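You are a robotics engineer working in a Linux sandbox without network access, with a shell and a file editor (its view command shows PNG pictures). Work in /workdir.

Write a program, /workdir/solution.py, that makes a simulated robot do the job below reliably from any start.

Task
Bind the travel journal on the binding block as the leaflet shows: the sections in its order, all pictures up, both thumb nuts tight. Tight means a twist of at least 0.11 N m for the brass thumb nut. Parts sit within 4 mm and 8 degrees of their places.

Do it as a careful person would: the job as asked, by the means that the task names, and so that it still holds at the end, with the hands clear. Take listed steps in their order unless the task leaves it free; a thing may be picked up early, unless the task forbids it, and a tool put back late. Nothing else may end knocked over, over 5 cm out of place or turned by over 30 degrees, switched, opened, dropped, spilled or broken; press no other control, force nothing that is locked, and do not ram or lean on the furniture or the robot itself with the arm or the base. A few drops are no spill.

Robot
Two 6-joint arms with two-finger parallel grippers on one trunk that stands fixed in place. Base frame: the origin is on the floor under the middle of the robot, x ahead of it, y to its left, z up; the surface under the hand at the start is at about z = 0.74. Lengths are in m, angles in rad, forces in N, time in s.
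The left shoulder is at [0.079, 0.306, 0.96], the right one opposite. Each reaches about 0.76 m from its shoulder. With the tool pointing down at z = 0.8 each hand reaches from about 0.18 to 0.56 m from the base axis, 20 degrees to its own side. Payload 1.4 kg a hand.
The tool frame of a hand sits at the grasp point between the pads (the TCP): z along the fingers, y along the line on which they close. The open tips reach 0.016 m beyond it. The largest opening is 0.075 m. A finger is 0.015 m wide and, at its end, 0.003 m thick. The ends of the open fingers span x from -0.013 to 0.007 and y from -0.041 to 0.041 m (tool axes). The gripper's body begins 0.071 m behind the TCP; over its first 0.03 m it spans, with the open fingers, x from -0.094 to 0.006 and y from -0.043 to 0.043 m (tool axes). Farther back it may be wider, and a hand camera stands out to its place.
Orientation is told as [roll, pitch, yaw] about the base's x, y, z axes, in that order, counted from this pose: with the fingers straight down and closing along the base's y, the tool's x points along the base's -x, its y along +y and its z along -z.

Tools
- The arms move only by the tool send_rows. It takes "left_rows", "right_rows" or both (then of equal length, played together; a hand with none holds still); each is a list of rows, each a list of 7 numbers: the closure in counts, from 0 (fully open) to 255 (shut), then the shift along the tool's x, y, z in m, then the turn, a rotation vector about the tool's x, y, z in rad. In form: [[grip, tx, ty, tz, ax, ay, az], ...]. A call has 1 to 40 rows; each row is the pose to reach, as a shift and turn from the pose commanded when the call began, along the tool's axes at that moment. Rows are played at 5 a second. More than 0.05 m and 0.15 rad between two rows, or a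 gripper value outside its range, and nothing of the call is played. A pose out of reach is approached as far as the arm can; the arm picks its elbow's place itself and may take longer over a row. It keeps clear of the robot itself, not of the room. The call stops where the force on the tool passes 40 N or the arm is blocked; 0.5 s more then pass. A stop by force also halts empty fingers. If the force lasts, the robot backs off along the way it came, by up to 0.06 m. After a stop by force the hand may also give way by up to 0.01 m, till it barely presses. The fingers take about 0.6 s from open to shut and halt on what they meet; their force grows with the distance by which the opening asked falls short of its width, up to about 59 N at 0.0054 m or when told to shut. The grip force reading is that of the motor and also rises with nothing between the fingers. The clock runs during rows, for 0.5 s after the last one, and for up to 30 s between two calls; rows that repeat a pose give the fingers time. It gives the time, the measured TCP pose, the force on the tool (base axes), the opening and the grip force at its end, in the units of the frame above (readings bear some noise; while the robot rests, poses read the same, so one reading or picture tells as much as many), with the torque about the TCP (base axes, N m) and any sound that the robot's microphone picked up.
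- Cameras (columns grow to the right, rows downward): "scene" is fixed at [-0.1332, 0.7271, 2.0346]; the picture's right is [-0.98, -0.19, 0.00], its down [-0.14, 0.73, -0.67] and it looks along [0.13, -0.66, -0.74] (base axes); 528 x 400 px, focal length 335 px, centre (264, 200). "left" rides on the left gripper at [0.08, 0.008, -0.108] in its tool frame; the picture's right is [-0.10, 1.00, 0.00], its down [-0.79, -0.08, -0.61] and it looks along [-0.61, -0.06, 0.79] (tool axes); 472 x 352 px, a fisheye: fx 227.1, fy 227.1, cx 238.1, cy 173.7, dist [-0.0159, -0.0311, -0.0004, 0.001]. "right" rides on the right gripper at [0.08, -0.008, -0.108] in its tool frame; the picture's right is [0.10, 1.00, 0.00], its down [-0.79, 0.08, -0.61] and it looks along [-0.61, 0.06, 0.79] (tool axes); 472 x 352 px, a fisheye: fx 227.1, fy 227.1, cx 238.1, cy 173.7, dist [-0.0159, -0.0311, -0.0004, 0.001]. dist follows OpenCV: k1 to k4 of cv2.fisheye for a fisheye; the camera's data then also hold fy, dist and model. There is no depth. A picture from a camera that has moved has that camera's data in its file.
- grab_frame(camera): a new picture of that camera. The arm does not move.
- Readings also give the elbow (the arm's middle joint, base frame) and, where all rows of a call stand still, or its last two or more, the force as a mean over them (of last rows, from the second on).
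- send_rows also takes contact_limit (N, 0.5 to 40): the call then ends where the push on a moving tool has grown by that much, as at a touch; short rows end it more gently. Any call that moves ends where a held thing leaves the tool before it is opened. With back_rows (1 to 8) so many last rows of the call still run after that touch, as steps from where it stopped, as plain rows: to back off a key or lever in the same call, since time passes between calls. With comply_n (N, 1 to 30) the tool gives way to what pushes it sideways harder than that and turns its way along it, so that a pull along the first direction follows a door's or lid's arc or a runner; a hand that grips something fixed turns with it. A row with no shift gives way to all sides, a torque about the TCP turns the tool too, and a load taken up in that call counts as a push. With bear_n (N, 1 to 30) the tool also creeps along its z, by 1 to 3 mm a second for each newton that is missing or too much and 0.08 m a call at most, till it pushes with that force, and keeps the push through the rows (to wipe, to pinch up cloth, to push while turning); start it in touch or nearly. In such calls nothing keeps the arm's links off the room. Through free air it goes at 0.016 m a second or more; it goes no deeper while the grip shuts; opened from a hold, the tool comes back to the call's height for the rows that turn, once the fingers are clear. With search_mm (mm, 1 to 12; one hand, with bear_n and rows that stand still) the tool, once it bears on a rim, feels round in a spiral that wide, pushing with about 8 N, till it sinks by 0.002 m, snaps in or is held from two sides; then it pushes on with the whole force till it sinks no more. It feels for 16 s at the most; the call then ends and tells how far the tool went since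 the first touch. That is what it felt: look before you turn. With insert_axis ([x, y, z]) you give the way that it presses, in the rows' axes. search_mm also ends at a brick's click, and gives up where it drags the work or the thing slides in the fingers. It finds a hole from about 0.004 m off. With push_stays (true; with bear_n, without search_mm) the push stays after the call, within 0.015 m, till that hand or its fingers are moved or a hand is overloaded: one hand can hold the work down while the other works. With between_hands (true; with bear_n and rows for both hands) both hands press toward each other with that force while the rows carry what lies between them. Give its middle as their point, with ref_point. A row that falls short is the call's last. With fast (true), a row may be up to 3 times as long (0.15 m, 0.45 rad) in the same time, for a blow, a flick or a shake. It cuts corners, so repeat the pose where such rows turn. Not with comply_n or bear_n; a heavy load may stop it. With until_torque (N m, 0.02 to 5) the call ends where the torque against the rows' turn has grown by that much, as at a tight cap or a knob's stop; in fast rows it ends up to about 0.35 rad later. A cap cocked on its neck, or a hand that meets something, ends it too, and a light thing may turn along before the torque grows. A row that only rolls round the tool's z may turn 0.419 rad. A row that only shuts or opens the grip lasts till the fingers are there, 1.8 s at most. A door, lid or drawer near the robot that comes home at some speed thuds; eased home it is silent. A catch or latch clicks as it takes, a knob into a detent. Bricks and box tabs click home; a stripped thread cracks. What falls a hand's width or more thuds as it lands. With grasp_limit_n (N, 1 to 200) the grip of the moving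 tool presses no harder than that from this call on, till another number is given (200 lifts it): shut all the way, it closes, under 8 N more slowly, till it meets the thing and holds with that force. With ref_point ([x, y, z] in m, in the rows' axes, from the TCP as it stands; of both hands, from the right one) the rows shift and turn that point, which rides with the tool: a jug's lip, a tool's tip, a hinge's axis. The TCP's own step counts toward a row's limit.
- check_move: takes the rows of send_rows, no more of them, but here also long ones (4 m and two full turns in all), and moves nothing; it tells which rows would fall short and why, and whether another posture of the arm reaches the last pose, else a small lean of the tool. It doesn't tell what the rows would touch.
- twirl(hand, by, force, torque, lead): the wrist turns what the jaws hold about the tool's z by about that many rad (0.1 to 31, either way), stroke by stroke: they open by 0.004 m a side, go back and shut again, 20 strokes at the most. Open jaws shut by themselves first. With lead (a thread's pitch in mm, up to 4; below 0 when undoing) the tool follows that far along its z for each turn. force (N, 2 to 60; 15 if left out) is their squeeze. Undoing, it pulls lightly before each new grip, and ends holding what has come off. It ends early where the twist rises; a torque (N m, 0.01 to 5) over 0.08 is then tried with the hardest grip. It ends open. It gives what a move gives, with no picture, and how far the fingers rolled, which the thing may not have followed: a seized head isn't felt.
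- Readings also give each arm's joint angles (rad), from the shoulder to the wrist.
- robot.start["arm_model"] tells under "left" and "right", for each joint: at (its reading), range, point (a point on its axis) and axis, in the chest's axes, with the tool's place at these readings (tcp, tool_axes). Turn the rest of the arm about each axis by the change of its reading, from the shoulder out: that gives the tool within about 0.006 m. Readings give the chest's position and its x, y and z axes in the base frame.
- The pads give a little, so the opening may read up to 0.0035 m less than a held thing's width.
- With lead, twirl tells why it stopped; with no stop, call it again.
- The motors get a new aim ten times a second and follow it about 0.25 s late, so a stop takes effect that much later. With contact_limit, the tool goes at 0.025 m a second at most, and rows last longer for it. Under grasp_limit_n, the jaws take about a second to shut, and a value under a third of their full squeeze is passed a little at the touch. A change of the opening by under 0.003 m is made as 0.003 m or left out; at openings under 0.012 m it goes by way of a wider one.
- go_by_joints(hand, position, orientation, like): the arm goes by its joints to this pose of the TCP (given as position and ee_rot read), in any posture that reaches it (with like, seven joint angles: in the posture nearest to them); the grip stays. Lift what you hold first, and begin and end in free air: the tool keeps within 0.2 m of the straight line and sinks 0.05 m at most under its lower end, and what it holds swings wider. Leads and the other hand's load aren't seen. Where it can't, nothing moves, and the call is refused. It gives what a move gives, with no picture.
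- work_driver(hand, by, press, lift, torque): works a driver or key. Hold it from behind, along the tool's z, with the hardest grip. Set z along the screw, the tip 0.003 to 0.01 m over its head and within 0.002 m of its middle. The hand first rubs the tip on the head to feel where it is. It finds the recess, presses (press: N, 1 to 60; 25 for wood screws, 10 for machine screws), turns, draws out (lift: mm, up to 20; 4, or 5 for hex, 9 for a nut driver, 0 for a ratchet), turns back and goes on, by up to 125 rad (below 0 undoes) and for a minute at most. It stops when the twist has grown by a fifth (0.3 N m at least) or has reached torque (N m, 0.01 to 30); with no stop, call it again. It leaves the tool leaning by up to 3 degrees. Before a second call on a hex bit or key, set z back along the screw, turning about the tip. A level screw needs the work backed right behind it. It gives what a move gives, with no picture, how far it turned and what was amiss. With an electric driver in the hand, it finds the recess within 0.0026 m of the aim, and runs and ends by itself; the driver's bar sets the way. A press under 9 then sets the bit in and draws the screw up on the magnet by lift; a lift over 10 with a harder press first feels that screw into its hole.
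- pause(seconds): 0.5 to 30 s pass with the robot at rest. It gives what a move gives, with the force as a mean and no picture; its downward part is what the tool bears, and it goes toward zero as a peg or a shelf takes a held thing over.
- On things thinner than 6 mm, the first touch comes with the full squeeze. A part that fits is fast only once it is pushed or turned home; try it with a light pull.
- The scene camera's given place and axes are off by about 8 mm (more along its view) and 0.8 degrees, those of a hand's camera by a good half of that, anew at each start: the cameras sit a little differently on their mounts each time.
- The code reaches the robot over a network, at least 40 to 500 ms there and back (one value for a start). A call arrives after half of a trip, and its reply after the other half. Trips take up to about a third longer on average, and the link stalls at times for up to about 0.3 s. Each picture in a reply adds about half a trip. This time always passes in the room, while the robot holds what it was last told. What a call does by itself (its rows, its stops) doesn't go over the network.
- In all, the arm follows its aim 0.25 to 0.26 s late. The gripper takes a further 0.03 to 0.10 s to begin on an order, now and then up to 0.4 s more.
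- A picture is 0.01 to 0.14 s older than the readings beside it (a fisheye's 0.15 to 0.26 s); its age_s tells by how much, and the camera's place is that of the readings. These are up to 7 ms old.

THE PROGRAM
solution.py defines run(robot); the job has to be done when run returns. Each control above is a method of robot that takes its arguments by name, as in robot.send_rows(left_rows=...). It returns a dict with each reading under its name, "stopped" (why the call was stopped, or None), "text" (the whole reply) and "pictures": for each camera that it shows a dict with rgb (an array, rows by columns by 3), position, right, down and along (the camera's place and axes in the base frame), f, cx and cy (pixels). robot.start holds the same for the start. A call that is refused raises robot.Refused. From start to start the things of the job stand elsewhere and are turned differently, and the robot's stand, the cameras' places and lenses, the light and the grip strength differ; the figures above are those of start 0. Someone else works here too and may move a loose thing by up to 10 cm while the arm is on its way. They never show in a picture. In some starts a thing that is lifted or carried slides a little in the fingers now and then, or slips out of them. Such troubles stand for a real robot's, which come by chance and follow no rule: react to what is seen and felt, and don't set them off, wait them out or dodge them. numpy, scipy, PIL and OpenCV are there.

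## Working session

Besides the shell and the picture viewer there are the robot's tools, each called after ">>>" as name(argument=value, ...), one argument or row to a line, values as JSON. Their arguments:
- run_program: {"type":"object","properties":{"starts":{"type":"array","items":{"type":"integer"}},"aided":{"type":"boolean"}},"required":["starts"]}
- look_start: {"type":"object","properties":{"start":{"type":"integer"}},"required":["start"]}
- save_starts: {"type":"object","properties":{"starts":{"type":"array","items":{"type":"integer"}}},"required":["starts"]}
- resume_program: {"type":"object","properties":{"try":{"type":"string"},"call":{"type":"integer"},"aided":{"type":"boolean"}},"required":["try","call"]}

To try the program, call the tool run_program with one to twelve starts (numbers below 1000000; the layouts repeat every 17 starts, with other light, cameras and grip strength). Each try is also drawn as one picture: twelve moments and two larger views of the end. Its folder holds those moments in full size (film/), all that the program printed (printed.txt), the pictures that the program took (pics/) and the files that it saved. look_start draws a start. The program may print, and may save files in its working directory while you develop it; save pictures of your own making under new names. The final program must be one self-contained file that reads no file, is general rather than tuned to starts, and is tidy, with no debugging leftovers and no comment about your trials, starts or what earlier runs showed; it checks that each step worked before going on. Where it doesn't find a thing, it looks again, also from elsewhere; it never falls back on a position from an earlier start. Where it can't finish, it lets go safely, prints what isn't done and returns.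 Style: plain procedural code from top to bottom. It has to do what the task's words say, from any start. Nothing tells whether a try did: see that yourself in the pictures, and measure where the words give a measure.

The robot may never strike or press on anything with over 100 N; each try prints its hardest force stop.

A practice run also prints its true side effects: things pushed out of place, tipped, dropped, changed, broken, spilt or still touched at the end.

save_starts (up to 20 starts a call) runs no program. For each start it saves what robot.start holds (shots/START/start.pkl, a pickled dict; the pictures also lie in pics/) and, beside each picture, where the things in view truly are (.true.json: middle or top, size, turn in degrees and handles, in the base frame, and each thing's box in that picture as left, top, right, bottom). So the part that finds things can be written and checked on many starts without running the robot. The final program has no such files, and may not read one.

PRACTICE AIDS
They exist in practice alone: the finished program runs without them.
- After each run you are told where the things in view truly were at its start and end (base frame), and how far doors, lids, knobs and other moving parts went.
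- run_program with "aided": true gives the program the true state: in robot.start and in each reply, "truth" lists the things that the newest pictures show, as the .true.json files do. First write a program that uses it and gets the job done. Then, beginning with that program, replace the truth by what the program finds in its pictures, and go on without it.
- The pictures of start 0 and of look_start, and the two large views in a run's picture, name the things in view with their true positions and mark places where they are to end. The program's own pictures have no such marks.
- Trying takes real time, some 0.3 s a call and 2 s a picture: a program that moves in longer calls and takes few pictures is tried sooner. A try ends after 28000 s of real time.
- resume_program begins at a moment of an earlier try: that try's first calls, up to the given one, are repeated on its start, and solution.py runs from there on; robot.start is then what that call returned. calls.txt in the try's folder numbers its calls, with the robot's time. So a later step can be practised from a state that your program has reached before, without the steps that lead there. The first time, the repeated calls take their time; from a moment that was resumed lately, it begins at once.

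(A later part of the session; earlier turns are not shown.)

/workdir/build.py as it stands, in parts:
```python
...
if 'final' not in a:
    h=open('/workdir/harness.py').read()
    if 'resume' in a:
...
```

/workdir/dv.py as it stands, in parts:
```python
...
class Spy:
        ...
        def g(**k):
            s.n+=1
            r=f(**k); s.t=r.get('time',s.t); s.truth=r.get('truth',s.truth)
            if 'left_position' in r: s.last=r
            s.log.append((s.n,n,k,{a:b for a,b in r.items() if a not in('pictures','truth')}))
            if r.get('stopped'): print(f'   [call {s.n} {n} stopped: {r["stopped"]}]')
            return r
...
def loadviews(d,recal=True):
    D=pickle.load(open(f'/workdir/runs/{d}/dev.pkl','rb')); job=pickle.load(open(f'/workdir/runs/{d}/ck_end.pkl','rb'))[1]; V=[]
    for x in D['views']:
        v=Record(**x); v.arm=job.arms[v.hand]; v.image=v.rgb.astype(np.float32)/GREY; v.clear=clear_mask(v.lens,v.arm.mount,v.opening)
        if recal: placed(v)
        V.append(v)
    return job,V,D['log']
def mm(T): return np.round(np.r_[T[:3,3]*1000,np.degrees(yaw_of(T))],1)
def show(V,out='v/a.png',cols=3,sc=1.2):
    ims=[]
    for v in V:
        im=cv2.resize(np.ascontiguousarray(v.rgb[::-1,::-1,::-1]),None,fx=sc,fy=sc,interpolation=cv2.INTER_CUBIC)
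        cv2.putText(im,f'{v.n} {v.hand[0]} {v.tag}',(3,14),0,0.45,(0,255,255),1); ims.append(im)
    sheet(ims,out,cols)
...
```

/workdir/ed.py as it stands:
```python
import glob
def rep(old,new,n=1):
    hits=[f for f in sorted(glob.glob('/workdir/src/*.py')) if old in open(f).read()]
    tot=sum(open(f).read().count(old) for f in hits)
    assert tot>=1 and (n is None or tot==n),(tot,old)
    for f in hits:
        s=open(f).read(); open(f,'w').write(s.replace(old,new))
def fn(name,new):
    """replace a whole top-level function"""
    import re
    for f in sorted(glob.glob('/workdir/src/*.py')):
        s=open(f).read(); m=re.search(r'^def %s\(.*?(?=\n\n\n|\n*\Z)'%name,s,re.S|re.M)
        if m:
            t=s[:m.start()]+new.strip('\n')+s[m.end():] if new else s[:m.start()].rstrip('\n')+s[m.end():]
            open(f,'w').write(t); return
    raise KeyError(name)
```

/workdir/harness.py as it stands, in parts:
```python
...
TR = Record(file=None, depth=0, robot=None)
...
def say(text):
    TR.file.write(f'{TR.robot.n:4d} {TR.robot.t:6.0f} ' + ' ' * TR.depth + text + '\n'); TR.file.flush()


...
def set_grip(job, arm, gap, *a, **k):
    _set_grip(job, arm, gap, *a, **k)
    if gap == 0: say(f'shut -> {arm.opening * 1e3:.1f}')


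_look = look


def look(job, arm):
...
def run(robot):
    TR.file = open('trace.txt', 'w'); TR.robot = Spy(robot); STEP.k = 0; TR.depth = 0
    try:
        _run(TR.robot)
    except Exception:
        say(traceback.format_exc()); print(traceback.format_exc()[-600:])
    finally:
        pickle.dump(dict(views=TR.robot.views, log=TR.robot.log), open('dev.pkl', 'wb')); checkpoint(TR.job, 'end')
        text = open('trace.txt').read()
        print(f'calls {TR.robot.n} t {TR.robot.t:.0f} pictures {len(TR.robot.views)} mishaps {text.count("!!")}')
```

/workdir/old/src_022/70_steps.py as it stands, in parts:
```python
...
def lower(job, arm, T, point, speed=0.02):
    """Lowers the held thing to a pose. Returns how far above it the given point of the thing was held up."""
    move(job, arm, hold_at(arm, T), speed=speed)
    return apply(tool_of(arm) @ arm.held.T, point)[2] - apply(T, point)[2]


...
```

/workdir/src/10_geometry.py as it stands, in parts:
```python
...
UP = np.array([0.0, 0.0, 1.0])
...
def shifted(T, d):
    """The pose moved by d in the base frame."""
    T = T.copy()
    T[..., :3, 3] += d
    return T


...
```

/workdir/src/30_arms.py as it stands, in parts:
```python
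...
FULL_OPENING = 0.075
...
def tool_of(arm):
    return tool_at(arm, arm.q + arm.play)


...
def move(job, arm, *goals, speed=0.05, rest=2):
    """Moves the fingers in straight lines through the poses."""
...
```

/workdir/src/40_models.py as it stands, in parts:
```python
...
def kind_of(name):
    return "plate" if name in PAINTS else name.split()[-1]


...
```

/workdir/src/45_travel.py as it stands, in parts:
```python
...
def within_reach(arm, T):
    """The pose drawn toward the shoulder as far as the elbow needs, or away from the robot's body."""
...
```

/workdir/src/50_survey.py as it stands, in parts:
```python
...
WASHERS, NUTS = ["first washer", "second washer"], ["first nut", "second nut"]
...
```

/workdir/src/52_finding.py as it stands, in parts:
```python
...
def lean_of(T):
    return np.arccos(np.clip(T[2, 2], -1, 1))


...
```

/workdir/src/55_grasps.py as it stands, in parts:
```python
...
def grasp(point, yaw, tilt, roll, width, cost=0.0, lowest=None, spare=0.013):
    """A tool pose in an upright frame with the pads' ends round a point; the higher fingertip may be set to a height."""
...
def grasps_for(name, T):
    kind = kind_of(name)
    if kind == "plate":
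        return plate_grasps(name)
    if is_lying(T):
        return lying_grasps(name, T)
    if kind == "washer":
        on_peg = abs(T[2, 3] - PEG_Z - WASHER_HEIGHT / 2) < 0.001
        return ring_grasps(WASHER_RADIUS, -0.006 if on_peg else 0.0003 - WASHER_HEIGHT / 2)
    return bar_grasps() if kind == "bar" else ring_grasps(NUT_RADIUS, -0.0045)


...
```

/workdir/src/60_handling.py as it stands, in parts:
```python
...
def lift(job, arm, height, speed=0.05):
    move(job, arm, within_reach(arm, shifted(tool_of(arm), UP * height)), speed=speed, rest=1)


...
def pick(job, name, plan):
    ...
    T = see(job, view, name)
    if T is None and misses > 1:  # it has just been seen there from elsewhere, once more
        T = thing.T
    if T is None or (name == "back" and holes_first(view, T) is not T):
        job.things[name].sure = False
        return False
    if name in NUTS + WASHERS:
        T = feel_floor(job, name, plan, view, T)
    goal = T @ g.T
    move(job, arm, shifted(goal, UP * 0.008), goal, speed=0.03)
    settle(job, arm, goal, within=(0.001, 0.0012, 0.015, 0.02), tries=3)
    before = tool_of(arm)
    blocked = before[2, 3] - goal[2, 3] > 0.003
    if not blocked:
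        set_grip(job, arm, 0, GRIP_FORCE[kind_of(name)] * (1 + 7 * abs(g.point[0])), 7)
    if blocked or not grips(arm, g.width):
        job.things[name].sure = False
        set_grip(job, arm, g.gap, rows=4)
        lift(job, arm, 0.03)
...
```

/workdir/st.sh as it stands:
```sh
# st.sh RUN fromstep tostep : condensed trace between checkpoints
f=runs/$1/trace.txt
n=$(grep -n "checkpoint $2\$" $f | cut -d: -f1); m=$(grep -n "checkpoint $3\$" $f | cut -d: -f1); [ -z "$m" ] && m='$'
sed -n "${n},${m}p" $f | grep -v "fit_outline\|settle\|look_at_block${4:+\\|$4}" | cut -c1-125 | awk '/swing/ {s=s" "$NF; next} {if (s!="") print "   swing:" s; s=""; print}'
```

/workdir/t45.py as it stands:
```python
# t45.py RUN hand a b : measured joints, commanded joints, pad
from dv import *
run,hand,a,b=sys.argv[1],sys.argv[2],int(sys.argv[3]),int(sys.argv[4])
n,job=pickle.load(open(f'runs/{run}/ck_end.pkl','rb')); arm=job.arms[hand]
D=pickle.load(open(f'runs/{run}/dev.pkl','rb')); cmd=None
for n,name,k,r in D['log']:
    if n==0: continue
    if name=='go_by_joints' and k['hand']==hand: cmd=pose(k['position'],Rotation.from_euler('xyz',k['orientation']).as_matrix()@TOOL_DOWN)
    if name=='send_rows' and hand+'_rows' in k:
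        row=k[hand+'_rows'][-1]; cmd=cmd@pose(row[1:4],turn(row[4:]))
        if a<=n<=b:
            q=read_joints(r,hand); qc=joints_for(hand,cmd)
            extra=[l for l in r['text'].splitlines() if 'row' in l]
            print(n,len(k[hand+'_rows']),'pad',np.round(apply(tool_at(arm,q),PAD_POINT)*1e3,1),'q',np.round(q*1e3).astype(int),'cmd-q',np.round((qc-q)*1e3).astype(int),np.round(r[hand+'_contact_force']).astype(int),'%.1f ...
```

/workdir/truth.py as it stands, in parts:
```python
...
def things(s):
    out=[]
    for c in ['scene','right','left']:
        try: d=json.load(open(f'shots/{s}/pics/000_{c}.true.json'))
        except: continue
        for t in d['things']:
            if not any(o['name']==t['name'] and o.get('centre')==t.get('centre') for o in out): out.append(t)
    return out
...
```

View /workdir/v/a.png

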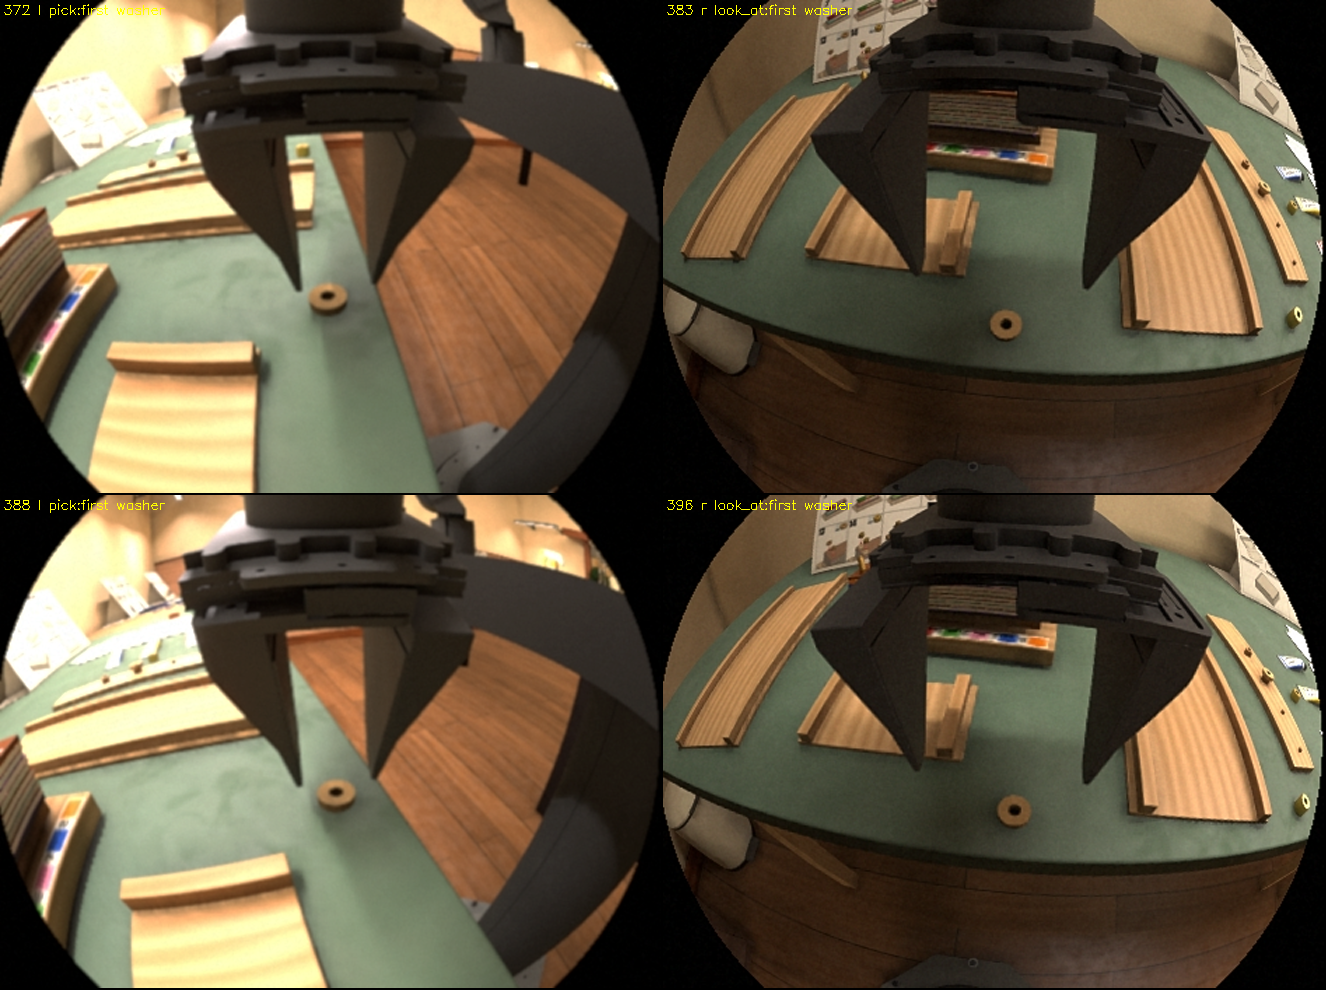

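```bash
cd /workdir && cat > e18.py <<'E'
from ed import *
rep('''    goal = T @ g.T
    move(job, arm, shifted(goal, UP * 0.008), goal, speed=0.03)
''','''    goal = shifted(T @ g.T, -0.0015 * UP * (name in WASHERS))  # a washer is so flat that the fingertips must brush the floor
    move(job, arm, shifted(goal, UP * 0.008), goal, speed=0.03)
''')
rep("-0.006 if on_peg","-0.0045 if on_peg")
E
python e18.py; awk '$1>=96 && $1<=165' runs/033_start5/trace.txt | grep -v "fit_outline\|settle\|look_at_block\|see block"| cut -c1-110 | head -50; python t45.py 033_start5 left 99 101 | cut -c1-130; python t45.py 033_start5 right 133 137 | cut -c1-130; python - <<'E'
from dv import *
job,V,log=loadviews('033_start5',False)
for v in V:
    if 95<v.n<150: print(v.n,v.tag,[(t['name'][:6],t['centre'],t['yaw'],t['tilt']) for t in v.truth or [] if ('back cov' in t['name'] and v.n<120 or 'purple' in t['name'] and v.n>120) and 'centre' in t])
E
```

```text
  97    260   see back -> <249.7 61.9 757.8 y-102.8 l0.0>
 100    266   shut -> 55.1
 101    269   [STOPPED send_rows: stopped in row 7 (left hand): the held thing left the tool; the commanded po
 103    270   !! pick: the left arm was stopped: stopped in row 7 (left hand): the held thing left the tool; t
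 103    270 free_hands 
 105    274 lay_plate back
 105    274  inspect_plate back
 107    279   inspect_plate -> True
 107    279  plan_move  -> L c0.2 p[-18.   0.   0.] t12 r0 y-0
 107    279  pick back L c0.2 p[-18.   0.   0.] t12 r0 y-0
 109    285   see back -> <249.2 63.4 758.1 y-102.1 l1.2>
 111    290   shut -> 55.0
 113    292   see_held  -> 0.0009918
 113    292   pick -> True
 115    297  see_held  -> 0.005048
 120    306  see_held  -> 0.005034
 122    309  see_held  -> 0.0004657
 124    312  see_held  -> 0.0004418
 124    312  too_high  -> -0.0103
 125    315  too_high  -> -0.0004198
 127    319  plate_is_down L back <0.0 0.0 3.5 y0.0 l0.0>
 128    319   plate_is_down -> True
 128    319 ## checkpoint 2
 128    319 lay_plate purple
 128    319  plan_move  -> R c0.9 p[-18.   0.   0.] t12 r0 y180
 128    319  pick purple R c0.9 p[-18.   0.   0.] t12 r0 y180
 132    333   see purple -> <295.7 -195.5 757.5 y-92.5 l0.0>
 134    338   shut -> 55.1
 136    340   see_held  -> 0.0005686
 136    340   pick -> True
 137    342  [STOPPED send_rows: stopped in row 6 (right hand): the held thing left the tool; the commanded po
 139    344  !! lay_plate: the right arm was stopped: stopped in row 6 (right hand): the held thing left the t
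 139    344 free_hands 
 141    347 lay_plate purple
 141    347  inspect_plate purple
 143    352   inspect_plate -> True
 143    352  plan_move  -> R c0.9 p[-18.   0.   0.] t12 r0 y180
 143    352  pick purple R c0.9 p[-18.   0.   0.] t12 r0 y180
 145    359   see purple -> <298.5 -193.3 757.7 y-92.3 l0.0>
 147    364   shut -> 55.3
 149    366   see_held  -> 0.0007048
 149    366   pick -> True
 151    372  see_held  -> 0.0001297
 157    382  see_held  -> 0.0001704
 159    386  see_held  -> 0.0002133
 159    386  too_high  -> -0.009643
 160    389  too_high  -> -0.001484
 162    392  plate_is_down R purple <0.0 0.0 7.5 y0.0 l0.0>
 163    392   plate_is_down -> True
 163    392 ## checkpoint 3
99 3 pad [252.8  80.2 758.9] q [-827  412 2253  408 1761  909] cmd-q [  1  -2  -2 -11  11   0] [-2  1  0] 69.0 
100 7 pad [252.7  80.2 758.9] q [-829  412 2253  408 1758  909] cmd-q [ 2 -2 -3  0  3  0] [-1  0  0] 55.1 
101 7 pad [252.9  80.4 779.9] q [-827  349 2231  494 1760  911] cmd-q [ -2 -14 -15   7  -2  -2] [ 0  0 -1] 35.5 stopped in row 7 (
133 11 pad [ 295.4 -177.   758.4] q [  476   351  2351   377  1365 -1045] cmd-q [  0  18   8 -12   0  13] [-1 -1  1] 68.9 
134 7 pad [ 295.8 -176.8  758.9] q [  476   349  2351   377  1365 -1045] cmd-q [ 0  1 -3  0  0  0] [-1 -1 -1] 55.1 
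135 7 pad [ 295.2 -177.4  777.6] q [  475   288  2330   463  1365 -1045] cmd-q [  1 -19 -17  13   0   0] [-1  1 -2] 55.1 
137 25 pad [ 296.5 -176.8  838.8] q [  475   127  2225   724  1365 -1047] cmd-q [ 510  437 -562   80   77  461] [ 1  1 -1] 35.9 st
97 pick:back [('black ', [0.25, 0.062, 0.756], -103.0, 0)]
107 look_at:back [('black ', [0.249, 0.064, 0.756], -102.0, 0)]
109 pick:back [('black ', [0.249, 0.064, 0.756], -102.0, 0)]
113 pick:back [('black ', [0.247, 0.065, 0.774], -102.0, 1)]
115 look_at_block:back [('black ', [0.273, 0.011, 0.833], -89.0, 1)]
120 lay_plate:back []
122 lay_plate:back [('purple', [0.297, -0.195, 0.756], -92.0, 0)]
124 lay_plate:back [('purple', [0.297, -0.195, 0.756], -92.0, 0)]
128 checking_views:back [('purple', [0.297, -0.195, 0.756], -92.0, 0)]
132 pick:purple [('purple', [0.297, -0.195, 0.756], -92.0, 0)]
136 pick:purple [('purple', [0.295, -0.195, 0.775], -92.0, 0)]
143 look_at:purple [('purple', [0.299, -0.193, 0.756], -92.0, 0)]
145 pick:purple [('purple', [0.299, -0.193, 0.756], -92.0, 0)]
149 pick:purple [('purple', [0.298, -0.194, 0.776], -92.0, 0)]
```

```bash
cd /workdir && cat build.py && python - <<'E'
s=open('harness.py').read()
s=s.replace('''_look = look

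''','''DROP = {}
DROPPED = {}
_pick = pick


def pick(job, name, plan):
    ok = _pick(job, name, plan)
    DROPPED[name] = DROPPED.get(name, 0) + ok
    if ok and DROPPED[name] in DROP.get(kind_of(name), ()):
        arm, chance = plan.arm, np.random.default_rng(int(job.robot.t * 10))
        lift(job, arm, chance.uniform(0.001, 0.025))
        arm.gap = min(plan.grasp.width + 0.008, FULL_OPENING)
        try:
            move(job, arm, within_reach(arm, shifted(tool_of(arm), np.r_[chance.normal(size=2) * 0.01, 0.05])), speed=0.12)
        except RuntimeError:
            set_grip(job, arm, arm.gap, rows=4)
        say('## forced drop of ' + name)
        raise RuntimeError('forced drop')
    return ok


_look = look

''',1)
s=s.replace("STEP.k = 0; TR.depth = 0","STEP.k = 0; TR.depth = 0; DROPPED.clear()")
open('harness.py','w').write(s)
E
```

```text
# build.py [final] | [resume RUN STEP] [stop STEP]
import glob,sys
s=''.join(open(f).read() for f in sorted(glob.glob('/workdir/src/*.py'))); a=sys.argv[1:]
if 'final' not in a:
    h=open('/workdir/harness.py').read()
    if 'resume' in a:
        i=a.index('resume'); h=h.replace('RESUME = None',f'RESUME = ({a[i+1]!r}, {int(a[i+2])})')
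        import pickle; print('call',pickle.load(open(f'/workdir/runs/{a[i+1]}/ck_{a[i+2]}.pkl','rb'))[0])
    if 'stop' in a: h=h.replace('STOP_AFTER = None',f'STOP_AFTER = {int(a[a.index("stop")+1])}')
    s+='\n'+h
open('/workdir/solution.py','w').write(s); compile(s,'solution.py','exec'); print(len(s.splitlines()),'lines')
```

```bash
cd /workdir && sed -i "s|    s+='\\\\n'+h|    if 'drop' in a: h=h.replace('DROP = {}','DROP = '+a[a.index('drop')+1])\n    s+='\\\\n'+h|" build.py && tail -4 build.py && python build.py stop 1 drop "{'bar':(1,3)}" && grep -n "^DROP = " solution.py
```

```text
    if 'stop' in a: h=h.replace('STOP_AFTER = None',f'STOP_AFTER = {int(a[a.index("stop")+1])}')
    if 'drop' in a: h=h.replace('DROP = {}','DROP = '+a[a.index('drop')+1])
    s+='\n'+h
open('/workdir/solution.py','w').write(s); compile(s,'solution.py','exec'); print(len(s.splitlines()),'lines')
2888 lines
2818:DROP = {'bar':(1,3)}
```

>>> run_program(
  starts=[4,9,12,6,14,3,0,11],
  aided=true,
)

```text
start 4: the program ran to its end; ended at 449 s after 185 calls; force stops 0; side effects: none; picture: runs/034_start4/film.png
truly, at the start (base frame, m): binding block middle [0.451, 0.174, 0.755], turned -86.0 degrees; brass post bar middle [0.719, -0.143, 0.746], turned 43.0 degrees; black back cover middle [0.318, 0.199, 0.756], turned -102.0 degrees; purple journal section middle [0.407, -0.038, 0.756], turned -88.0 degrees; yellow journal section middle [0.353, 0.434, 0.756], turned -102.0 degrees; teal journal section middle [0.611, 0.379, 0.756], turned -102.0 degrees; red journal section middle [0.495, -0.034, 0.756], turned -88.0 degrees; green journal section middle [0.439, 0.415, 0.756], turned -102.0 degrees; pink journal section middle [0.582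, -0.031, 0.756], turned -88.0 degrees; blue journal section middle [0.525, 0.397, 0.756], turned -102.0 degrees; orange journal section middle [0.319, -0.041, 0.756], turned -88.0 degrees; brown front cover middle [0.617, 0.183, 0.756], turned -77.0 degrees; brass thumb nut middle [0.284, -0.19, 0.746], turned 90.0 degrees; brass thumb nut middle [0.257, 0.005, 0.746], turned 159.0 degrees; white card box left front ear middle [0.364, -0.481, 0.741], turned to -0.0 degrees (shut 90.0, open 0.0); red paint tube middle [0.375, -0.348, 0.75], turned -82.0 degrees
truly, at the end (base frame, m): binding block middle [0.451, 0.174, 0.755], turned -86.0 degrees; brass post bar middle [0.442, 0.066, 0.76], turned 84.0 degrees; black back cover middle [0.318, 0.199, 0.756], turned -102.0 degrees; purple journal section middle [0.407, -0.038, 0.756], turned -88.0 degrees; yellow journal section middle [0.353, 0.434, 0.756], turned -102.0 degrees; teal journal section middle [0.611, 0.379, 0.756], turned -102.0 degrees; red journal section middle [0.495, -0.034, 0.756], turned -88.0 degrees; green journal section middle [0.439, 0.415, 0.756], turned -102.0 degrees; pink journal section middle [0.582, -0.031, 0.756], turned -88.0 degrees; blue journal section middle [0.525, 0.397, 0.756], turned -102.0 degrees; orange journal section middle [0.319, -0.041, 0.756], turned -88.0 degrees; brown front cover middle [0.617, 0.183, 0.756], turned -77.0 degrees; leather washer middle [0.549, -0.214, 0.758], turned 99.0 degrees; leather washer middle [0.598, -0.206, 0.758], turned 99.0 degrees; brass thumb nut middle [0.284, -0.19, 0.746], turned 90.0 degrees; white card box left front ear middle [0.364, -0.481, 0.741], turned to -0.0 degrees (shut 90.0, open 0.0)
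truly, parts that move: white card box left front ear turns from 90 (shut) to 0 (open) degrees: -0 at the start, -0 to -0 on the way, -0 at the end; white card box left side turns from 90 (shut) to 0 (open) degrees: 0 at the start, 0 to 0 on the way, 0 at the end; white card box inner wall turns from 90 (shut) to 0 (open) degrees: 0 at the start, 0 to 0 on the way, 0 at the end
Stopped, as there is no way to take the bar. Not done: the post bar in its pocket; the back cover laid on; the purple section laid on; the yellow section laid on; the teal section laid on; the red section laid on; the green section laid on; the pink section laid on; the blue section laid on; the orange section laid on; the front cover laid on; the first washer on; the second washer on; the first nut on; the second nut on; the stack evened up; the first nut tight; the second nut tight; the first nut tight; the second nut tight; the stack evened up again.
calls 185 t 449 pictures 63 mishaps 6

start 9: the program ran to its end; ended at 289 s after 112 calls; force stops 0; side effects: none; picture: runs/034_start9/film.png
truly, at the start (base frame, m): binding block middle [0.486, 0.167, 0.755], turned -89.0 degrees; brass post bar middle [0.557, -0.255, 0.77], turned -159.0 degrees; black back cover middle [0.366, 0.168, 0.756], turned -96.0 degrees; purple journal section middle [0.417, -0.039, 0.756], turned -93.0 degrees; yellow journal section middle [0.337, 0.397, 0.756], turned -94.0 degrees; teal journal section middle [0.6, 0.381, 0.756], turned -94.0 degrees; red journal section middle [0.505, -0.044, 0.756], turned -93.0 degrees; green journal section middle [0.425, 0.392, 0.756], turned -94.0 degrees; pink journal section middle [0.593, -0.049, 0.756], turned -93.0 degrees;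 blue journal section middle [0.512, 0.386, 0.756], turned -94.0 degrees; orange journal section middle [0.33, -0.034, 0.756], turned -93.0 degrees; brown front cover middle [0.604, 0.167, 0.756], turned -87.0 degrees; leather washer middle [0.435, -0.188, 0.758], turned 90.0 degrees; leather washer middle [0.485, -0.188, 0.758], turned 90.0 degrees; brass thumb nut middle [0.274, -0.147, 0.746], turned -106.0 degrees; brass thumb nut middle [0.338, -0.2, 0.754], turned 6.0 degrees
truly, at the end (base frame, m): binding block middle [0.486, 0.167, 0.755], turned -89.0 degrees; brass post bar middle [0.484, 0.24, 0.796], turned 91.0 degrees; black back cover middle [0.366, 0.168, 0.756], turned -96.0 degrees; purple journal section middle [0.417, -0.039, 0.756], turned -93.0 degrees; yellow journal section middle [0.337, 0.397, 0.756], turned -94.0 degrees; teal journal section middle [0.6, 0.381, 0.756], turned -94.0 degrees; red journal section middle [0.505, -0.044, 0.756], turned -93.0 degrees; green journal section middle [0.425, 0.392, 0.756], turned -94.0 degrees; pink journal section middle [0.593, -0.049, 0.756], turned -93.0 degrees; blue journal section middle [0.512, 0.386, 0.756], turned -94.0 degrees; orange journal section middle [0.33, -0.034, 0.756], turned -93.0 degrees; brown front cover middle [0.604, 0.167, 0.756], turned -87.0 degrees; leather washer middle [0.435, -0.188, 0.758], turned 90.0 degrees; leather washer middle [0.485, -0.188, 0.758], turned 90.0 degrees; brass thumb nut middle [0.274, -0.147, 0.746], turned -106.0 degrees; brass thumb nut middle [0.338, -0.2, 0.754], turned 6.0 degrees
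truly, parts that move: white card box left side turns from 90 (shut) to 0 (open) degrees: 0 at the start, 0 to 0 on the way, 0 at the end; white card box left back ear turns from 90 (shut) to 0 (open) degrees: 0 at the start, 0 to 0 on the way, 0 at the end; white card box inner wall turns from 90 (shut) to 0 (open) degrees: 0 at the start, 0 to 0 on the way, 0 at the end
The journal is bound.
calls 112 t 288 pictures 37 mishaps 2

start 12: the program ran to its end; ended at 291 s after 123 calls; force stops 0; side effects: none; picture: runs/034_start12/film.png
truly, at the start (base frame, m): binding block middle [0.46, 0.123, 0.755], turned -89.0 degrees; brass post bar middle [0.275, -0.22, 0.77], turned -153.0 degrees; black back cover middle [0.334, 0.161, 0.756], turned -68.0 degrees; purple journal section middle [0.412, -0.091, 0.756], turned -94.0 degrees; yellow journal section middle [0.325, 0.363, 0.756], turned -85.0 degrees; teal journal section middle [0.588, 0.387, 0.756], turned -85.0 degrees; red journal section middle [0.5, -0.097, 0.756], turned -94.0 degrees; green journal section middle [0.413, 0.371, 0.756], turned -85.0 degrees; pink journal section middle [0.588, -0.104, 0.756], turned -94.0 degrees; blue journal section middle [0.5, 0.379, 0.756], turned -85.0 degrees; orange journal section middle [0.325, -0.084, 0.756], turned -94.0 degrees; brown front cover middle [0.574, 0.163, 0.756], turned -101.0 degrees; leather washer middle [0.435, -0.236, 0.758], turned 90.0 degrees; leather washer middle [0.485, -0.237, 0.758], turned 90.0 degrees; brass thumb nut middle [0.519, -0.298, 0.746], turned -159.0 degrees; brass thumb nut middle [0.664, -0.327, 0.746], turned -149.0 degrees
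truly, at the end (base frame, m): binding block middle [0.46, 0.123, 0.755], turned -89.0 degrees; brass post bar middle [0.458, 0.196, 0.796], turned 91.0 degrees; black back cover middle [0.334, 0.162, 0.756], turned -68.0 degrees; purple journal section middle [0.412, -0.091, 0.756], turned -94.0 degrees; yellow journal section middle [0.325, 0.363, 0.756], turned -85.0 degrees; teal journal section middle [0.588, 0.387, 0.756], turned -85.0 degrees; red journal section middle [0.5, -0.097, 0.756], turned -94.0 degrees; green journal section middle [0.413, 0.371, 0.756], turned -85.0 degrees; pink journal section middle [0.588, -0.104, 0.756], turned -94.0 degrees; blue journal section middle [0.5, 0.379, 0.756], turned -85.0 degrees; orange journal section middle [0.325, -0.084, 0.756], turned -94.0 degrees; brown front cover middle [0.574, 0.163, 0.756], turned -101.0 degrees; leather washer middle [0.435, -0.236, 0.758], turned 90.0 degrees; leather washer middle [0.485, -0.237, 0.758], turned 90.0 degrees; brass thumb nut middle [0.519, -0.298, 0.746], turned -159.0 degrees; brass thumb nut middle [0.664, -0.327, 0.746], turned -149.0 degrees
truly, parts that move: white card box left back ear turns from 90 (shut) to 0 (open) degrees: 0 at the start, 0 to 0 on the way, 0 at the end
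The journal is bound.
calls 123 t 291 pictures 41 mishaps 2

start 6: the program ran to its end; ended at 299 s after 117 calls; force stops 0; side effects: none; picture: runs/034_start6/film.png
truly, at the start (base frame, m): binding block middle [0.408, 0.07, 0.755], turned -91.0 degrees; brass post bar middle [0.561, -0.361, 0.77], turned 125.0 degrees; black back cover middle [0.257, 0.059, 0.756], turned -86.0 degrees; purple journal section middle [0.386, -0.15, 0.756], turned -89.0 degrees; yellow journal section middle [0.278, 0.28, 0.756], turned -90.0 degrees; teal journal section middle [0.542, 0.281, 0.756], turned -90.0 degrees; red journal section middle [0.474, -0.148, 0.756], turned -89.0 degrees; green journal section middle [0.366, 0.28, 0.756], turned -90.0 degrees; pink journal section middle [0.562, -0.146, 0.756], turned -89.0 degrees; blue journal section middle [0.454, 0.281, 0.756], turned -90.0 degrees; orange journal section middle [0.298, -0.151, 0.756], turned -89.0 degrees; brown front cover middle [0.566, 0.052, 0.756], turned -73.0 degrees; leather washer middle [0.385, -0.288, 0.758], turned 90.0 degrees; leather washer middle [0.435, -0.288, 0.758], turned 90.0 degrees; brass thumb nut middle [0.26, -0.354, 0.746], turned 176.0 degrees; brass thumb nut middle [0.323, -0.002, 0.746], turned 9.0 degrees
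truly, at the end (base frame, m): binding block middle [0.408, 0.07, 0.755], turned -91.0 degrees; brass post bar middle [0.409, 0.143, 0.796], turned 89.0 degrees; black back cover middle [0.257, 0.059, 0.756], turned -86.0 degrees; purple journal section middle [0.386, -0.15, 0.756], turned -89.0 degrees; yellow journal section middle [0.278, 0.28, 0.756], turned -90.0 degrees; teal journal section middle [0.542, 0.281, 0.756], turned -90.0 degrees; red journal section middle [0.474, -0.148, 0.756], turned -89.0 degrees; green journal section middle [0.366, 0.28, 0.756], turned -90.0 degrees; pink journal section middle [0.562, -0.146, 0.756], turned -89.0 degrees; blue journal section middle [0.454, 0.281, 0.756], turned -90.0 degrees; orange journal section middle [0.298, -0.151, 0.756], turned -89.0 degrees; brown front cover middle [0.566, 0.052, 0.756], turned -73.0 degrees; leather washer middle [0.385, -0.288, 0.758], turned 90.0 degrees; leather washer middle [0.435, -0.288, 0.758], turned 90.0 degrees; brass thumb nut middle [0.26, -0.354, 0.746], turned 176.0 degrees; brass thumb nut middle [0.323, -0.002, 0.746], turned 9.0 degrees
truly, parts that move: white card box left side turns from 90 (shut) to 0 (open) degrees: 0 at the start, 0 to 0 on the way, 0 at the end; white card box left back ear turns from 90 (shut) to 0 (open) degrees: 0 at the start, 0 to 0 on the way, 0 at the end
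The journal is bound.
calls 117 t 299 pictures 37 mishaps 2

start 14: the program ran to its end; ended at 360 s after 132 calls; force stops 0; side effects: none; picture: runs/034_start14/film.png
truly, at the start (base frame, m): binding block middle [0.407, 0.027, 0.755], turned -74.0 degrees; brass post bar middle [0.385, -0.405, 0.77], turned 15.0 degrees; black back cover middle [0.279, 0.053, 0.756], turned -89.0 degrees; purple journal section middle [0.361, -0.195, 0.756], turned -90.0 degrees; yellow journal section middle [0.27, 0.273, 0.756], turned -80.0 degrees; teal journal section middle [0.53, 0.318, 0.756], turned -80.0 degrees; red journal section middle [0.449, -0.195, 0.756], turned -90.0 degrees; green journal section middle [0.357, 0.288, 0.756], turned -80.0 degrees; pink journal section middle [0.537, -0.195, 0.756], turned -90.0 degrees; blue journal section middle [0.444, 0.303, 0.756], turned -80.0 degrees; orange journal section middle [0.273, -0.195, 0.756], turned -90.0 degrees; brown front cover middle [0.55, 0.023, 0.756], turned -90.0 degrees; leather washer middle [0.382, -0.322, 0.758], turned 91.0 degrees; leather washer middle [0.432, -0.322, 0.758], turned 91.0 degrees; brass thumb nut middle [0.491, -0.404, 0.746], turned 81.0 degrees; brass thumb nut middle [0.21, -0.135, 0.746], turned -151.0 degrees
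truly, at the end (base frame, m): binding block middle [0.407, 0.027, 0.755], turned -74.0 degrees; brass post bar middle [0.387, 0.097, 0.796], turned -73.0 degrees; black back cover middle [0.279, 0.053, 0.756], turned -89.0 degrees; purple journal section middle [0.361, -0.195, 0.756], turned -90.0 degrees; yellow journal section middle [0.27, 0.273, 0.756], turned -80.0 degrees; teal journal section middle [0.53, 0.318, 0.756], turned -80.0 degrees; red journal section middle [0.449, -0.195, 0.756], turned -90.0 degrees; green journal section middle [0.357, 0.288, 0.756], turned -80.0 degrees; pink journal section middle [0.537, -0.195, 0.756], turned -90.0 degrees; blue journal section middle [0.444, 0.303, 0.756], turned -80.0 degrees; orange journal section middle [0.273, -0.195, 0.756], turned -90.0 degrees; brown front cover middle [0.55, 0.023, 0.756], turned -90.0 degrees; leather washer middle [0.382, -0.322, 0.758], turned 91.0 degrees; leather washer middle [0.432, -0.322, 0.758], turned 91.0 degrees; brass thumb nut middle [0.491, -0.404, 0.746], turned 81.0 degrees; brass thumb nut middle [0.21, -0.135, 0.746], turned -151.0 degrees
The journal is bound.
calls 132 t 360 pictures 41 mishaps 2

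start 3: the program ran to its end; ended at 505 s after 204 calls; force stops 0; side effects: none; picture: runs/034_start3/film.png
truly, at the start (base frame, m): binding block middle [0.46, 0.064, 0.755], turned -99.0 degrees; brass post bar middle [0.309, -0.304, 0.77], turned -116.0 degrees; black back cover middle [0.305, 0.105, 0.756], turned -93.0 degrees; purple journal section middle [0.384, -0.153, 0.756], turned -89.0 degrees; yellow journal section middle [0.334, 0.378, 0.756], turned -102.0 degrees; teal journal section middle [0.592, 0.324, 0.756], turned -102.0 degrees; red journal section middle [0.472, -0.151, 0.756], turned -89.0 degrees; green journal section middle [0.42, 0.36, 0.756], turned -102.0 degrees; pink journal section middle [0.56, -0.149, 0.756], turned -89.0 degrees; blue journal section middle [0.506, 0.342, 0.756], turned -102.0 degrees; orange journal section middle [0.296, -0.154, 0.756], turned -89.0 degrees; brown front cover middle [0.602, 0.058, 0.756], turned -104.0 degrees; leather washer middle [0.474, -0.288, 0.758], turned 90.0 degrees; leather washer middle [0.524, -0.288, 0.758], turned 90.0 degrees; brass thumb nut middle [0.589, -0.264, 0.754], turned 152.0 degrees; brass thumb nut middle [0.572, -0.385, 0.746], turned 157.0 degrees
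truly, at the end (base frame, m): binding block middle [0.46, 0.064, 0.755], turned -98.0 degrees; brass post bar middle [0.47, 0.136, 0.796], turned 81.0 degrees; black back cover middle [0.305, 0.105, 0.756], turned -93.0 degrees; purple journal section middle [0.384, -0.153, 0.756], turned -89.0 degrees; yellow journal section middle [0.334, 0.378, 0.756], turned -102.0 degrees; teal journal section middle [0.592, 0.324, 0.756], turned -102.0 degrees; red journal section middle [0.472, -0.151, 0.756], turned -89.0 degrees; green journal section middle [0.42, 0.36, 0.756], turned -102.0 degrees; pink journal section middle [0.56, -0.149, 0.756], turned -89.0 degrees; blue journal section middle [0.506, 0.342, 0.756], turned -102.0 degrees; orange journal section middle [0.296, -0.154, 0.756], turned -89.0 degrees; brown front cover middle [0.602, 0.058, 0.756], turned -104.0 degrees; leather washer middle [0.474, -0.288, 0.758], turned 90.0 degrees; leather washer middle [0.524, -0.288, 0.758], turned 90.0 degrees; brass thumb nut middle [0.589, -0.264, 0.754], turned 152.0 degrees; drying rest middle [0.602, 0.058, 0.747], turned -104.0 degrees
truly, parts that move: white card box left back ear turns from 90 (shut) to 0 (open) degrees: 0 at the start, 0 to 0 on the way, 0 at the end; white card box left front ear turns from 90 (shut) to 0 (open) degrees: -0 at the start, -0 to -0 on the way, -0 at the end; white card box left side turns from 90 (shut) to 0 (open) degrees: 0 at the start, 0 to 0 on the way, 0 at the end; white card box inner wall turns from 90 (shut) to 0 (open) degrees: 0 at the start, 0 to 0 on the way, 0 at the end; white card box front wall turns from 90 (shut) to 0 (open) degrees: -0 at the start, -0 to -0 on the way, -0 at the end
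The journal is bound.
calls 204 t 504 pictures 71 mishaps 3

start 0: the program ran to its end; ended at 508 s after 208 calls; force stops 0; side effects: none; picture: runs/034_start0/film.png
truly, at the start (base frame, m): binding block middle [0.523, -0.023, 0.755], turned -92.0 degrees; brass post bar middle [0.682, -0.164, 0.77], turned 166.0 degrees; black back cover middle [0.375, -0.048, 0.756], turned -72.0 degrees; purple journal section middle [0.439, -0.26, 0.756], turned -90.0 degrees; yellow journal section middle [0.484, 0.186, 0.756], turned -81.0 degrees; teal journal section middle [0.745, 0.227, 0.756], turned -81.0 degrees; red journal section middle [0.527, -0.26, 0.756], turned -90.0 degrees; green journal section middle [0.571, 0.2, 0.756], turned -81.0 degrees; pink journal section middle [0.615, -0.259, 0.756], turned -90.0 degrees; blue journal section middle [0.658, 0.213, 0.756], turned -81.0 degrees; orange journal section middle [0.351, -0.26, 0.756], turned -90.0 degrees; brown front cover middle [0.644, -0.018, 0.756], turned -100.0 degrees; leather washer middle [0.485, -0.388, 0.758], turned 90.0 degrees; leather washer middle [0.535, -0.388, 0.758], turned 90.0 degrees; brass thumb nut middle [0.52, -0.454, 0.746], turned -93.0 degrees; brass thumb nut middle [0.338, -0.392, 0.746], turned -54.0 degrees
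truly, at the end (base frame, m): binding block middle [0.523, -0.023, 0.755], turned -92.0 degrees; brass post bar middle [0.525, 0.049, 0.796], turned 88.0 degrees; black back cover middle [0.375, -0.048, 0.756], turned -72.0 degrees; purple journal section middle [0.439, -0.26, 0.756], turned -90.0 degrees; yellow journal section middle [0.484, 0.186, 0.756], turned -81.0 degrees; teal journal section middle [0.745, 0.227, 0.756], turned -81.0 degrees; red journal section middle [0.527, -0.26, 0.756], turned -90.0 degrees; green journal section middle [0.571, 0.2, 0.756], turned -81.0 degrees; pink journal section middle [0.615, -0.259, 0.756], turned -90.0 degrees; blue journal section middle [0.658, 0.213, 0.756], turned -81.0 degrees; orange journal section middle [0.351, -0.26, 0.756], turned -90.0 degrees; brown front cover middle [0.644, -0.018, 0.756], turned -100.0 degrees; leather washer middle [0.485, -0.388, 0.758], turned 90.0 degrees; leather washer middle [0.535, -0.388, 0.758], turned 90.0 degrees; brass thumb nut middle [0.338, -0.392, 0.746], turned -54.0 degrees; drying rest middle [0.644, -0.018, 0.747], turned -100.0 degrees
truly, parts that move: white card box left front ear turns from 90 (shut) to 0 (open) degrees: -0 at the start, -0 to -0 on the way, -0 at the end
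The journal is bound.
calls 208 t 508 pictures 68 mishaps 2

start 11: the program ran to its end; ended at 358 s after 149 calls; force stops 0; side effects: none; picture: runs/034_start11/film.png
truly, at the start (base frame, m): binding block middle [0.355, 0.092, 0.755], turned 98.0 degrees; brass post bar middle [0.554, -0.325, 0.778], turned 134.0 degrees; black back cover middle [0.221, 0.074, 0.756], turned -101.0 degrees; purple journal section middle [0.311, -0.137, 0.756], turned -95.0 degrees; yellow journal section middle [0.224, 0.306, 0.756], turned -82.0 degrees; teal journal section middle [0.485, 0.345, 0.756], turned -82.0 degrees; red journal section middle [0.398, -0.145, 0.756], turned -95.0 degrees; green journal section middle [0.311, 0.319, 0.756], turned -82.0 degrees; pink journal section middle [0.486, -0.153, 0.756], turned -95.0 degrees; blue journal section middle [0.398, 0.332, 0.756], turned -82.0 degrees; orange journal section middle [0.223, -0.13, 0.756], turned -95.0 degrees; brown front cover middle [0.482, 0.086, 0.756], turned -78.0 degrees; leather washer middle [0.425, -0.316, 0.758], turned 97.0 degrees; leather washer middle [0.475, -0.31, 0.758], turned 97.0 degrees; brass thumb nut middle [0.285, -0.249, 0.746], turned -85.0 degrees; drying rest middle [0.355, -0.141, 0.747], turned -95.0 degrees
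truly, at the end (base frame, m): binding block middle [0.355, 0.092, 0.755], turned 98.0 degrees; brass post bar middle [0.432, 0.072, 0.764], turned 49.0 degrees; black back cover middle [0.221, 0.074, 0.756], turned -101.0 degrees; purple journal section middle [0.311, -0.137, 0.756], turned -95.0 degrees; yellow journal section middle [0.224, 0.306, 0.756], turned -82.0 degrees; teal journal section middle [0.485, 0.345, 0.756], turned -82.0 degrees; red journal section middle [0.398, -0.145, 0.756], turned -95.0 degrees; green journal section middle [0.311, 0.319, 0.756], turned -82.0 degrees; pink journal section middle [0.486, -0.153, 0.756], turned -95.0 degrees; blue journal section middle [0.398, 0.332, 0.756], turned -82.0 degrees; orange journal section middle [0.223, -0.13, 0.756], turned -95.0 degrees; brown front cover middle [0.482, 0.085, 0.756], turned -77.0 degrees; leather washer middle [0.434, -0.312, 0.758], turned 97.0 degrees; leather washer middle [0.483, -0.306, 0.758], turned 97.0 degrees; brass thumb nut middle [0.285, -0.249, 0.746], turned -85.0 degrees; brass thumb nut middle [0.685, -0.151, 0.746], turned 115.0 degrees
truly, parts that move: white card box left back ear turns from 90 (shut) to 0 (open) degrees: 0 at the start, 0 to 0 on the way, 0 at the end; white card box left lid wing turns from 90 (shut) to 0 (open) degrees: 0 at the start, 0 to 0 on the way, 0 at the end
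Stopped, as there is no way to take the bar. Not done: the post bar in its pocket; the back cover laid on; the purple section laid on; the yellow section laid on; the teal section laid on; the red section laid on; the green section laid on; the pink section laid on; the blue section laid on; the orange section laid on; the front cover laid on; the first washer on; the second washer on; the first nut on; the second nut on; the stack evened up; the first nut tight; the second nut tight; the first nut tight; the second nut tight; the stack evened up again.
calls 149 t 358 pictures 46 mishaps 6
```

```bash
cd /workdir && for s in 4 11 3; do echo == $s; grep "!!\|STOPPED\|forced" runs/034_start$s/trace.txt | cut -c1-120; done; for s in 9 12 6 14 3 0; do echo -n "$s: "; ./st.sh 034_start$s 0 1 | awk '/too_high/ {s=s" "sprintf("%.1f",$NF*1000); next} /rub_in/ {printf "[%s %s] ", s, $NF; s=""} /bar_is_seated ->/ {printf "seated %s ", $NF}'; echo; done; python - <<'E'
from dv import *
ims=[]
for d in ('034_start4','034_start11'):
    job,V,log=loadviews(d,False)
    print(d,[(t['centre'],t['yaw'],t['tilt'],t['foot_top_z']) for t in V[-1].truth if 'bar' in t['name'] and 'centre' in t],mm(job.things['bar'].T),np.degrees(lean_of(job.things['bar'].T)),job.things['bar'].T[2,:3])
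    ims+=V[-2:]
show(ims,cols=2,sc=1.4)
E
```

```text
== 4
  54    132   ## forced drop of bar
  54    132   !! stand_bar_on_block: forced drop
  93    216   ## forced drop of bar
  93    216   !! stand_bar_on_block: forced drop
 125    302    [STOPPED send_rows: stopped in row 18 (right hand): the held thing left the tool; the commanded pose is n
 127    304    !! put_down: the right arm was stopped: stopped in row 18 (right hand): the held thing left the tool; the
 177    432   !! stand_bar_on_block: there is no way to take the bar
 179    436   !! stand_bar_on_block: there is no way to take the bar
 181    439   !! stand_bar_on_block: there is no way to take the bar
== 11
  52    133   ## forced drop of bar
  52    133   !! stand_bar_on_block: forced drop
  85    216    !! pick: the right arm was stopped: a pose was out of reach
  97    238   ## forced drop of bar
  97    238   !! stand_bar_on_block: forced drop
 129    310  [STOPPED send_rows: stopped in row 9 (left hand): the held thing left the tool; the commanded pose is now t
 131    312  !! set_bar: the left arm was stopped: stopped in row 9 (left hand): the held thing left the tool; the comma
 143    344   !! stand_bar_on_block: there is no way to take the bar
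 145    348   !! stand_bar_on_block: there is no way to take the bar
== 3
  51    132   ## forced drop of bar
  51    132   !! stand_bar_on_block: forced drop
 129    324   ## forced drop of bar
 129    324   !! stand_bar_on_block: forced drop
 173    434  !! set_bar: the bar is not in its pocket
9: [ -3.4 -3.8 True] seated True 
12: [ -0.9 -4.2 True] seated True 
6: [ -0.3 -3.8 True] seated True 
14: [ -1.2 -0.8 -0.2 -0.7 -0.6 -0.7 -0.0 -4.0 True] seated True 
3: [ -1.3 -2.8 True] seated False [ 0.7 -2.9 True] seated True 
0: [ -2.4 -4.3 True] seated True 
034_start4 [([0.442, 0.066, 0.76], 84.0, 131, [0.734, 0.786])] [442.7  86.8 779.8 -95. ] 129.7006246748429 [ 0.77  0.01 -0.64]
034_start11 [([0.432, 0.072, 0.764], 49.0, 110, [0.739, 0.789])] [ 402.1   66.5  767.  -168.5] 97.52685487112736 [-0.99 -0.   -0.13]
```

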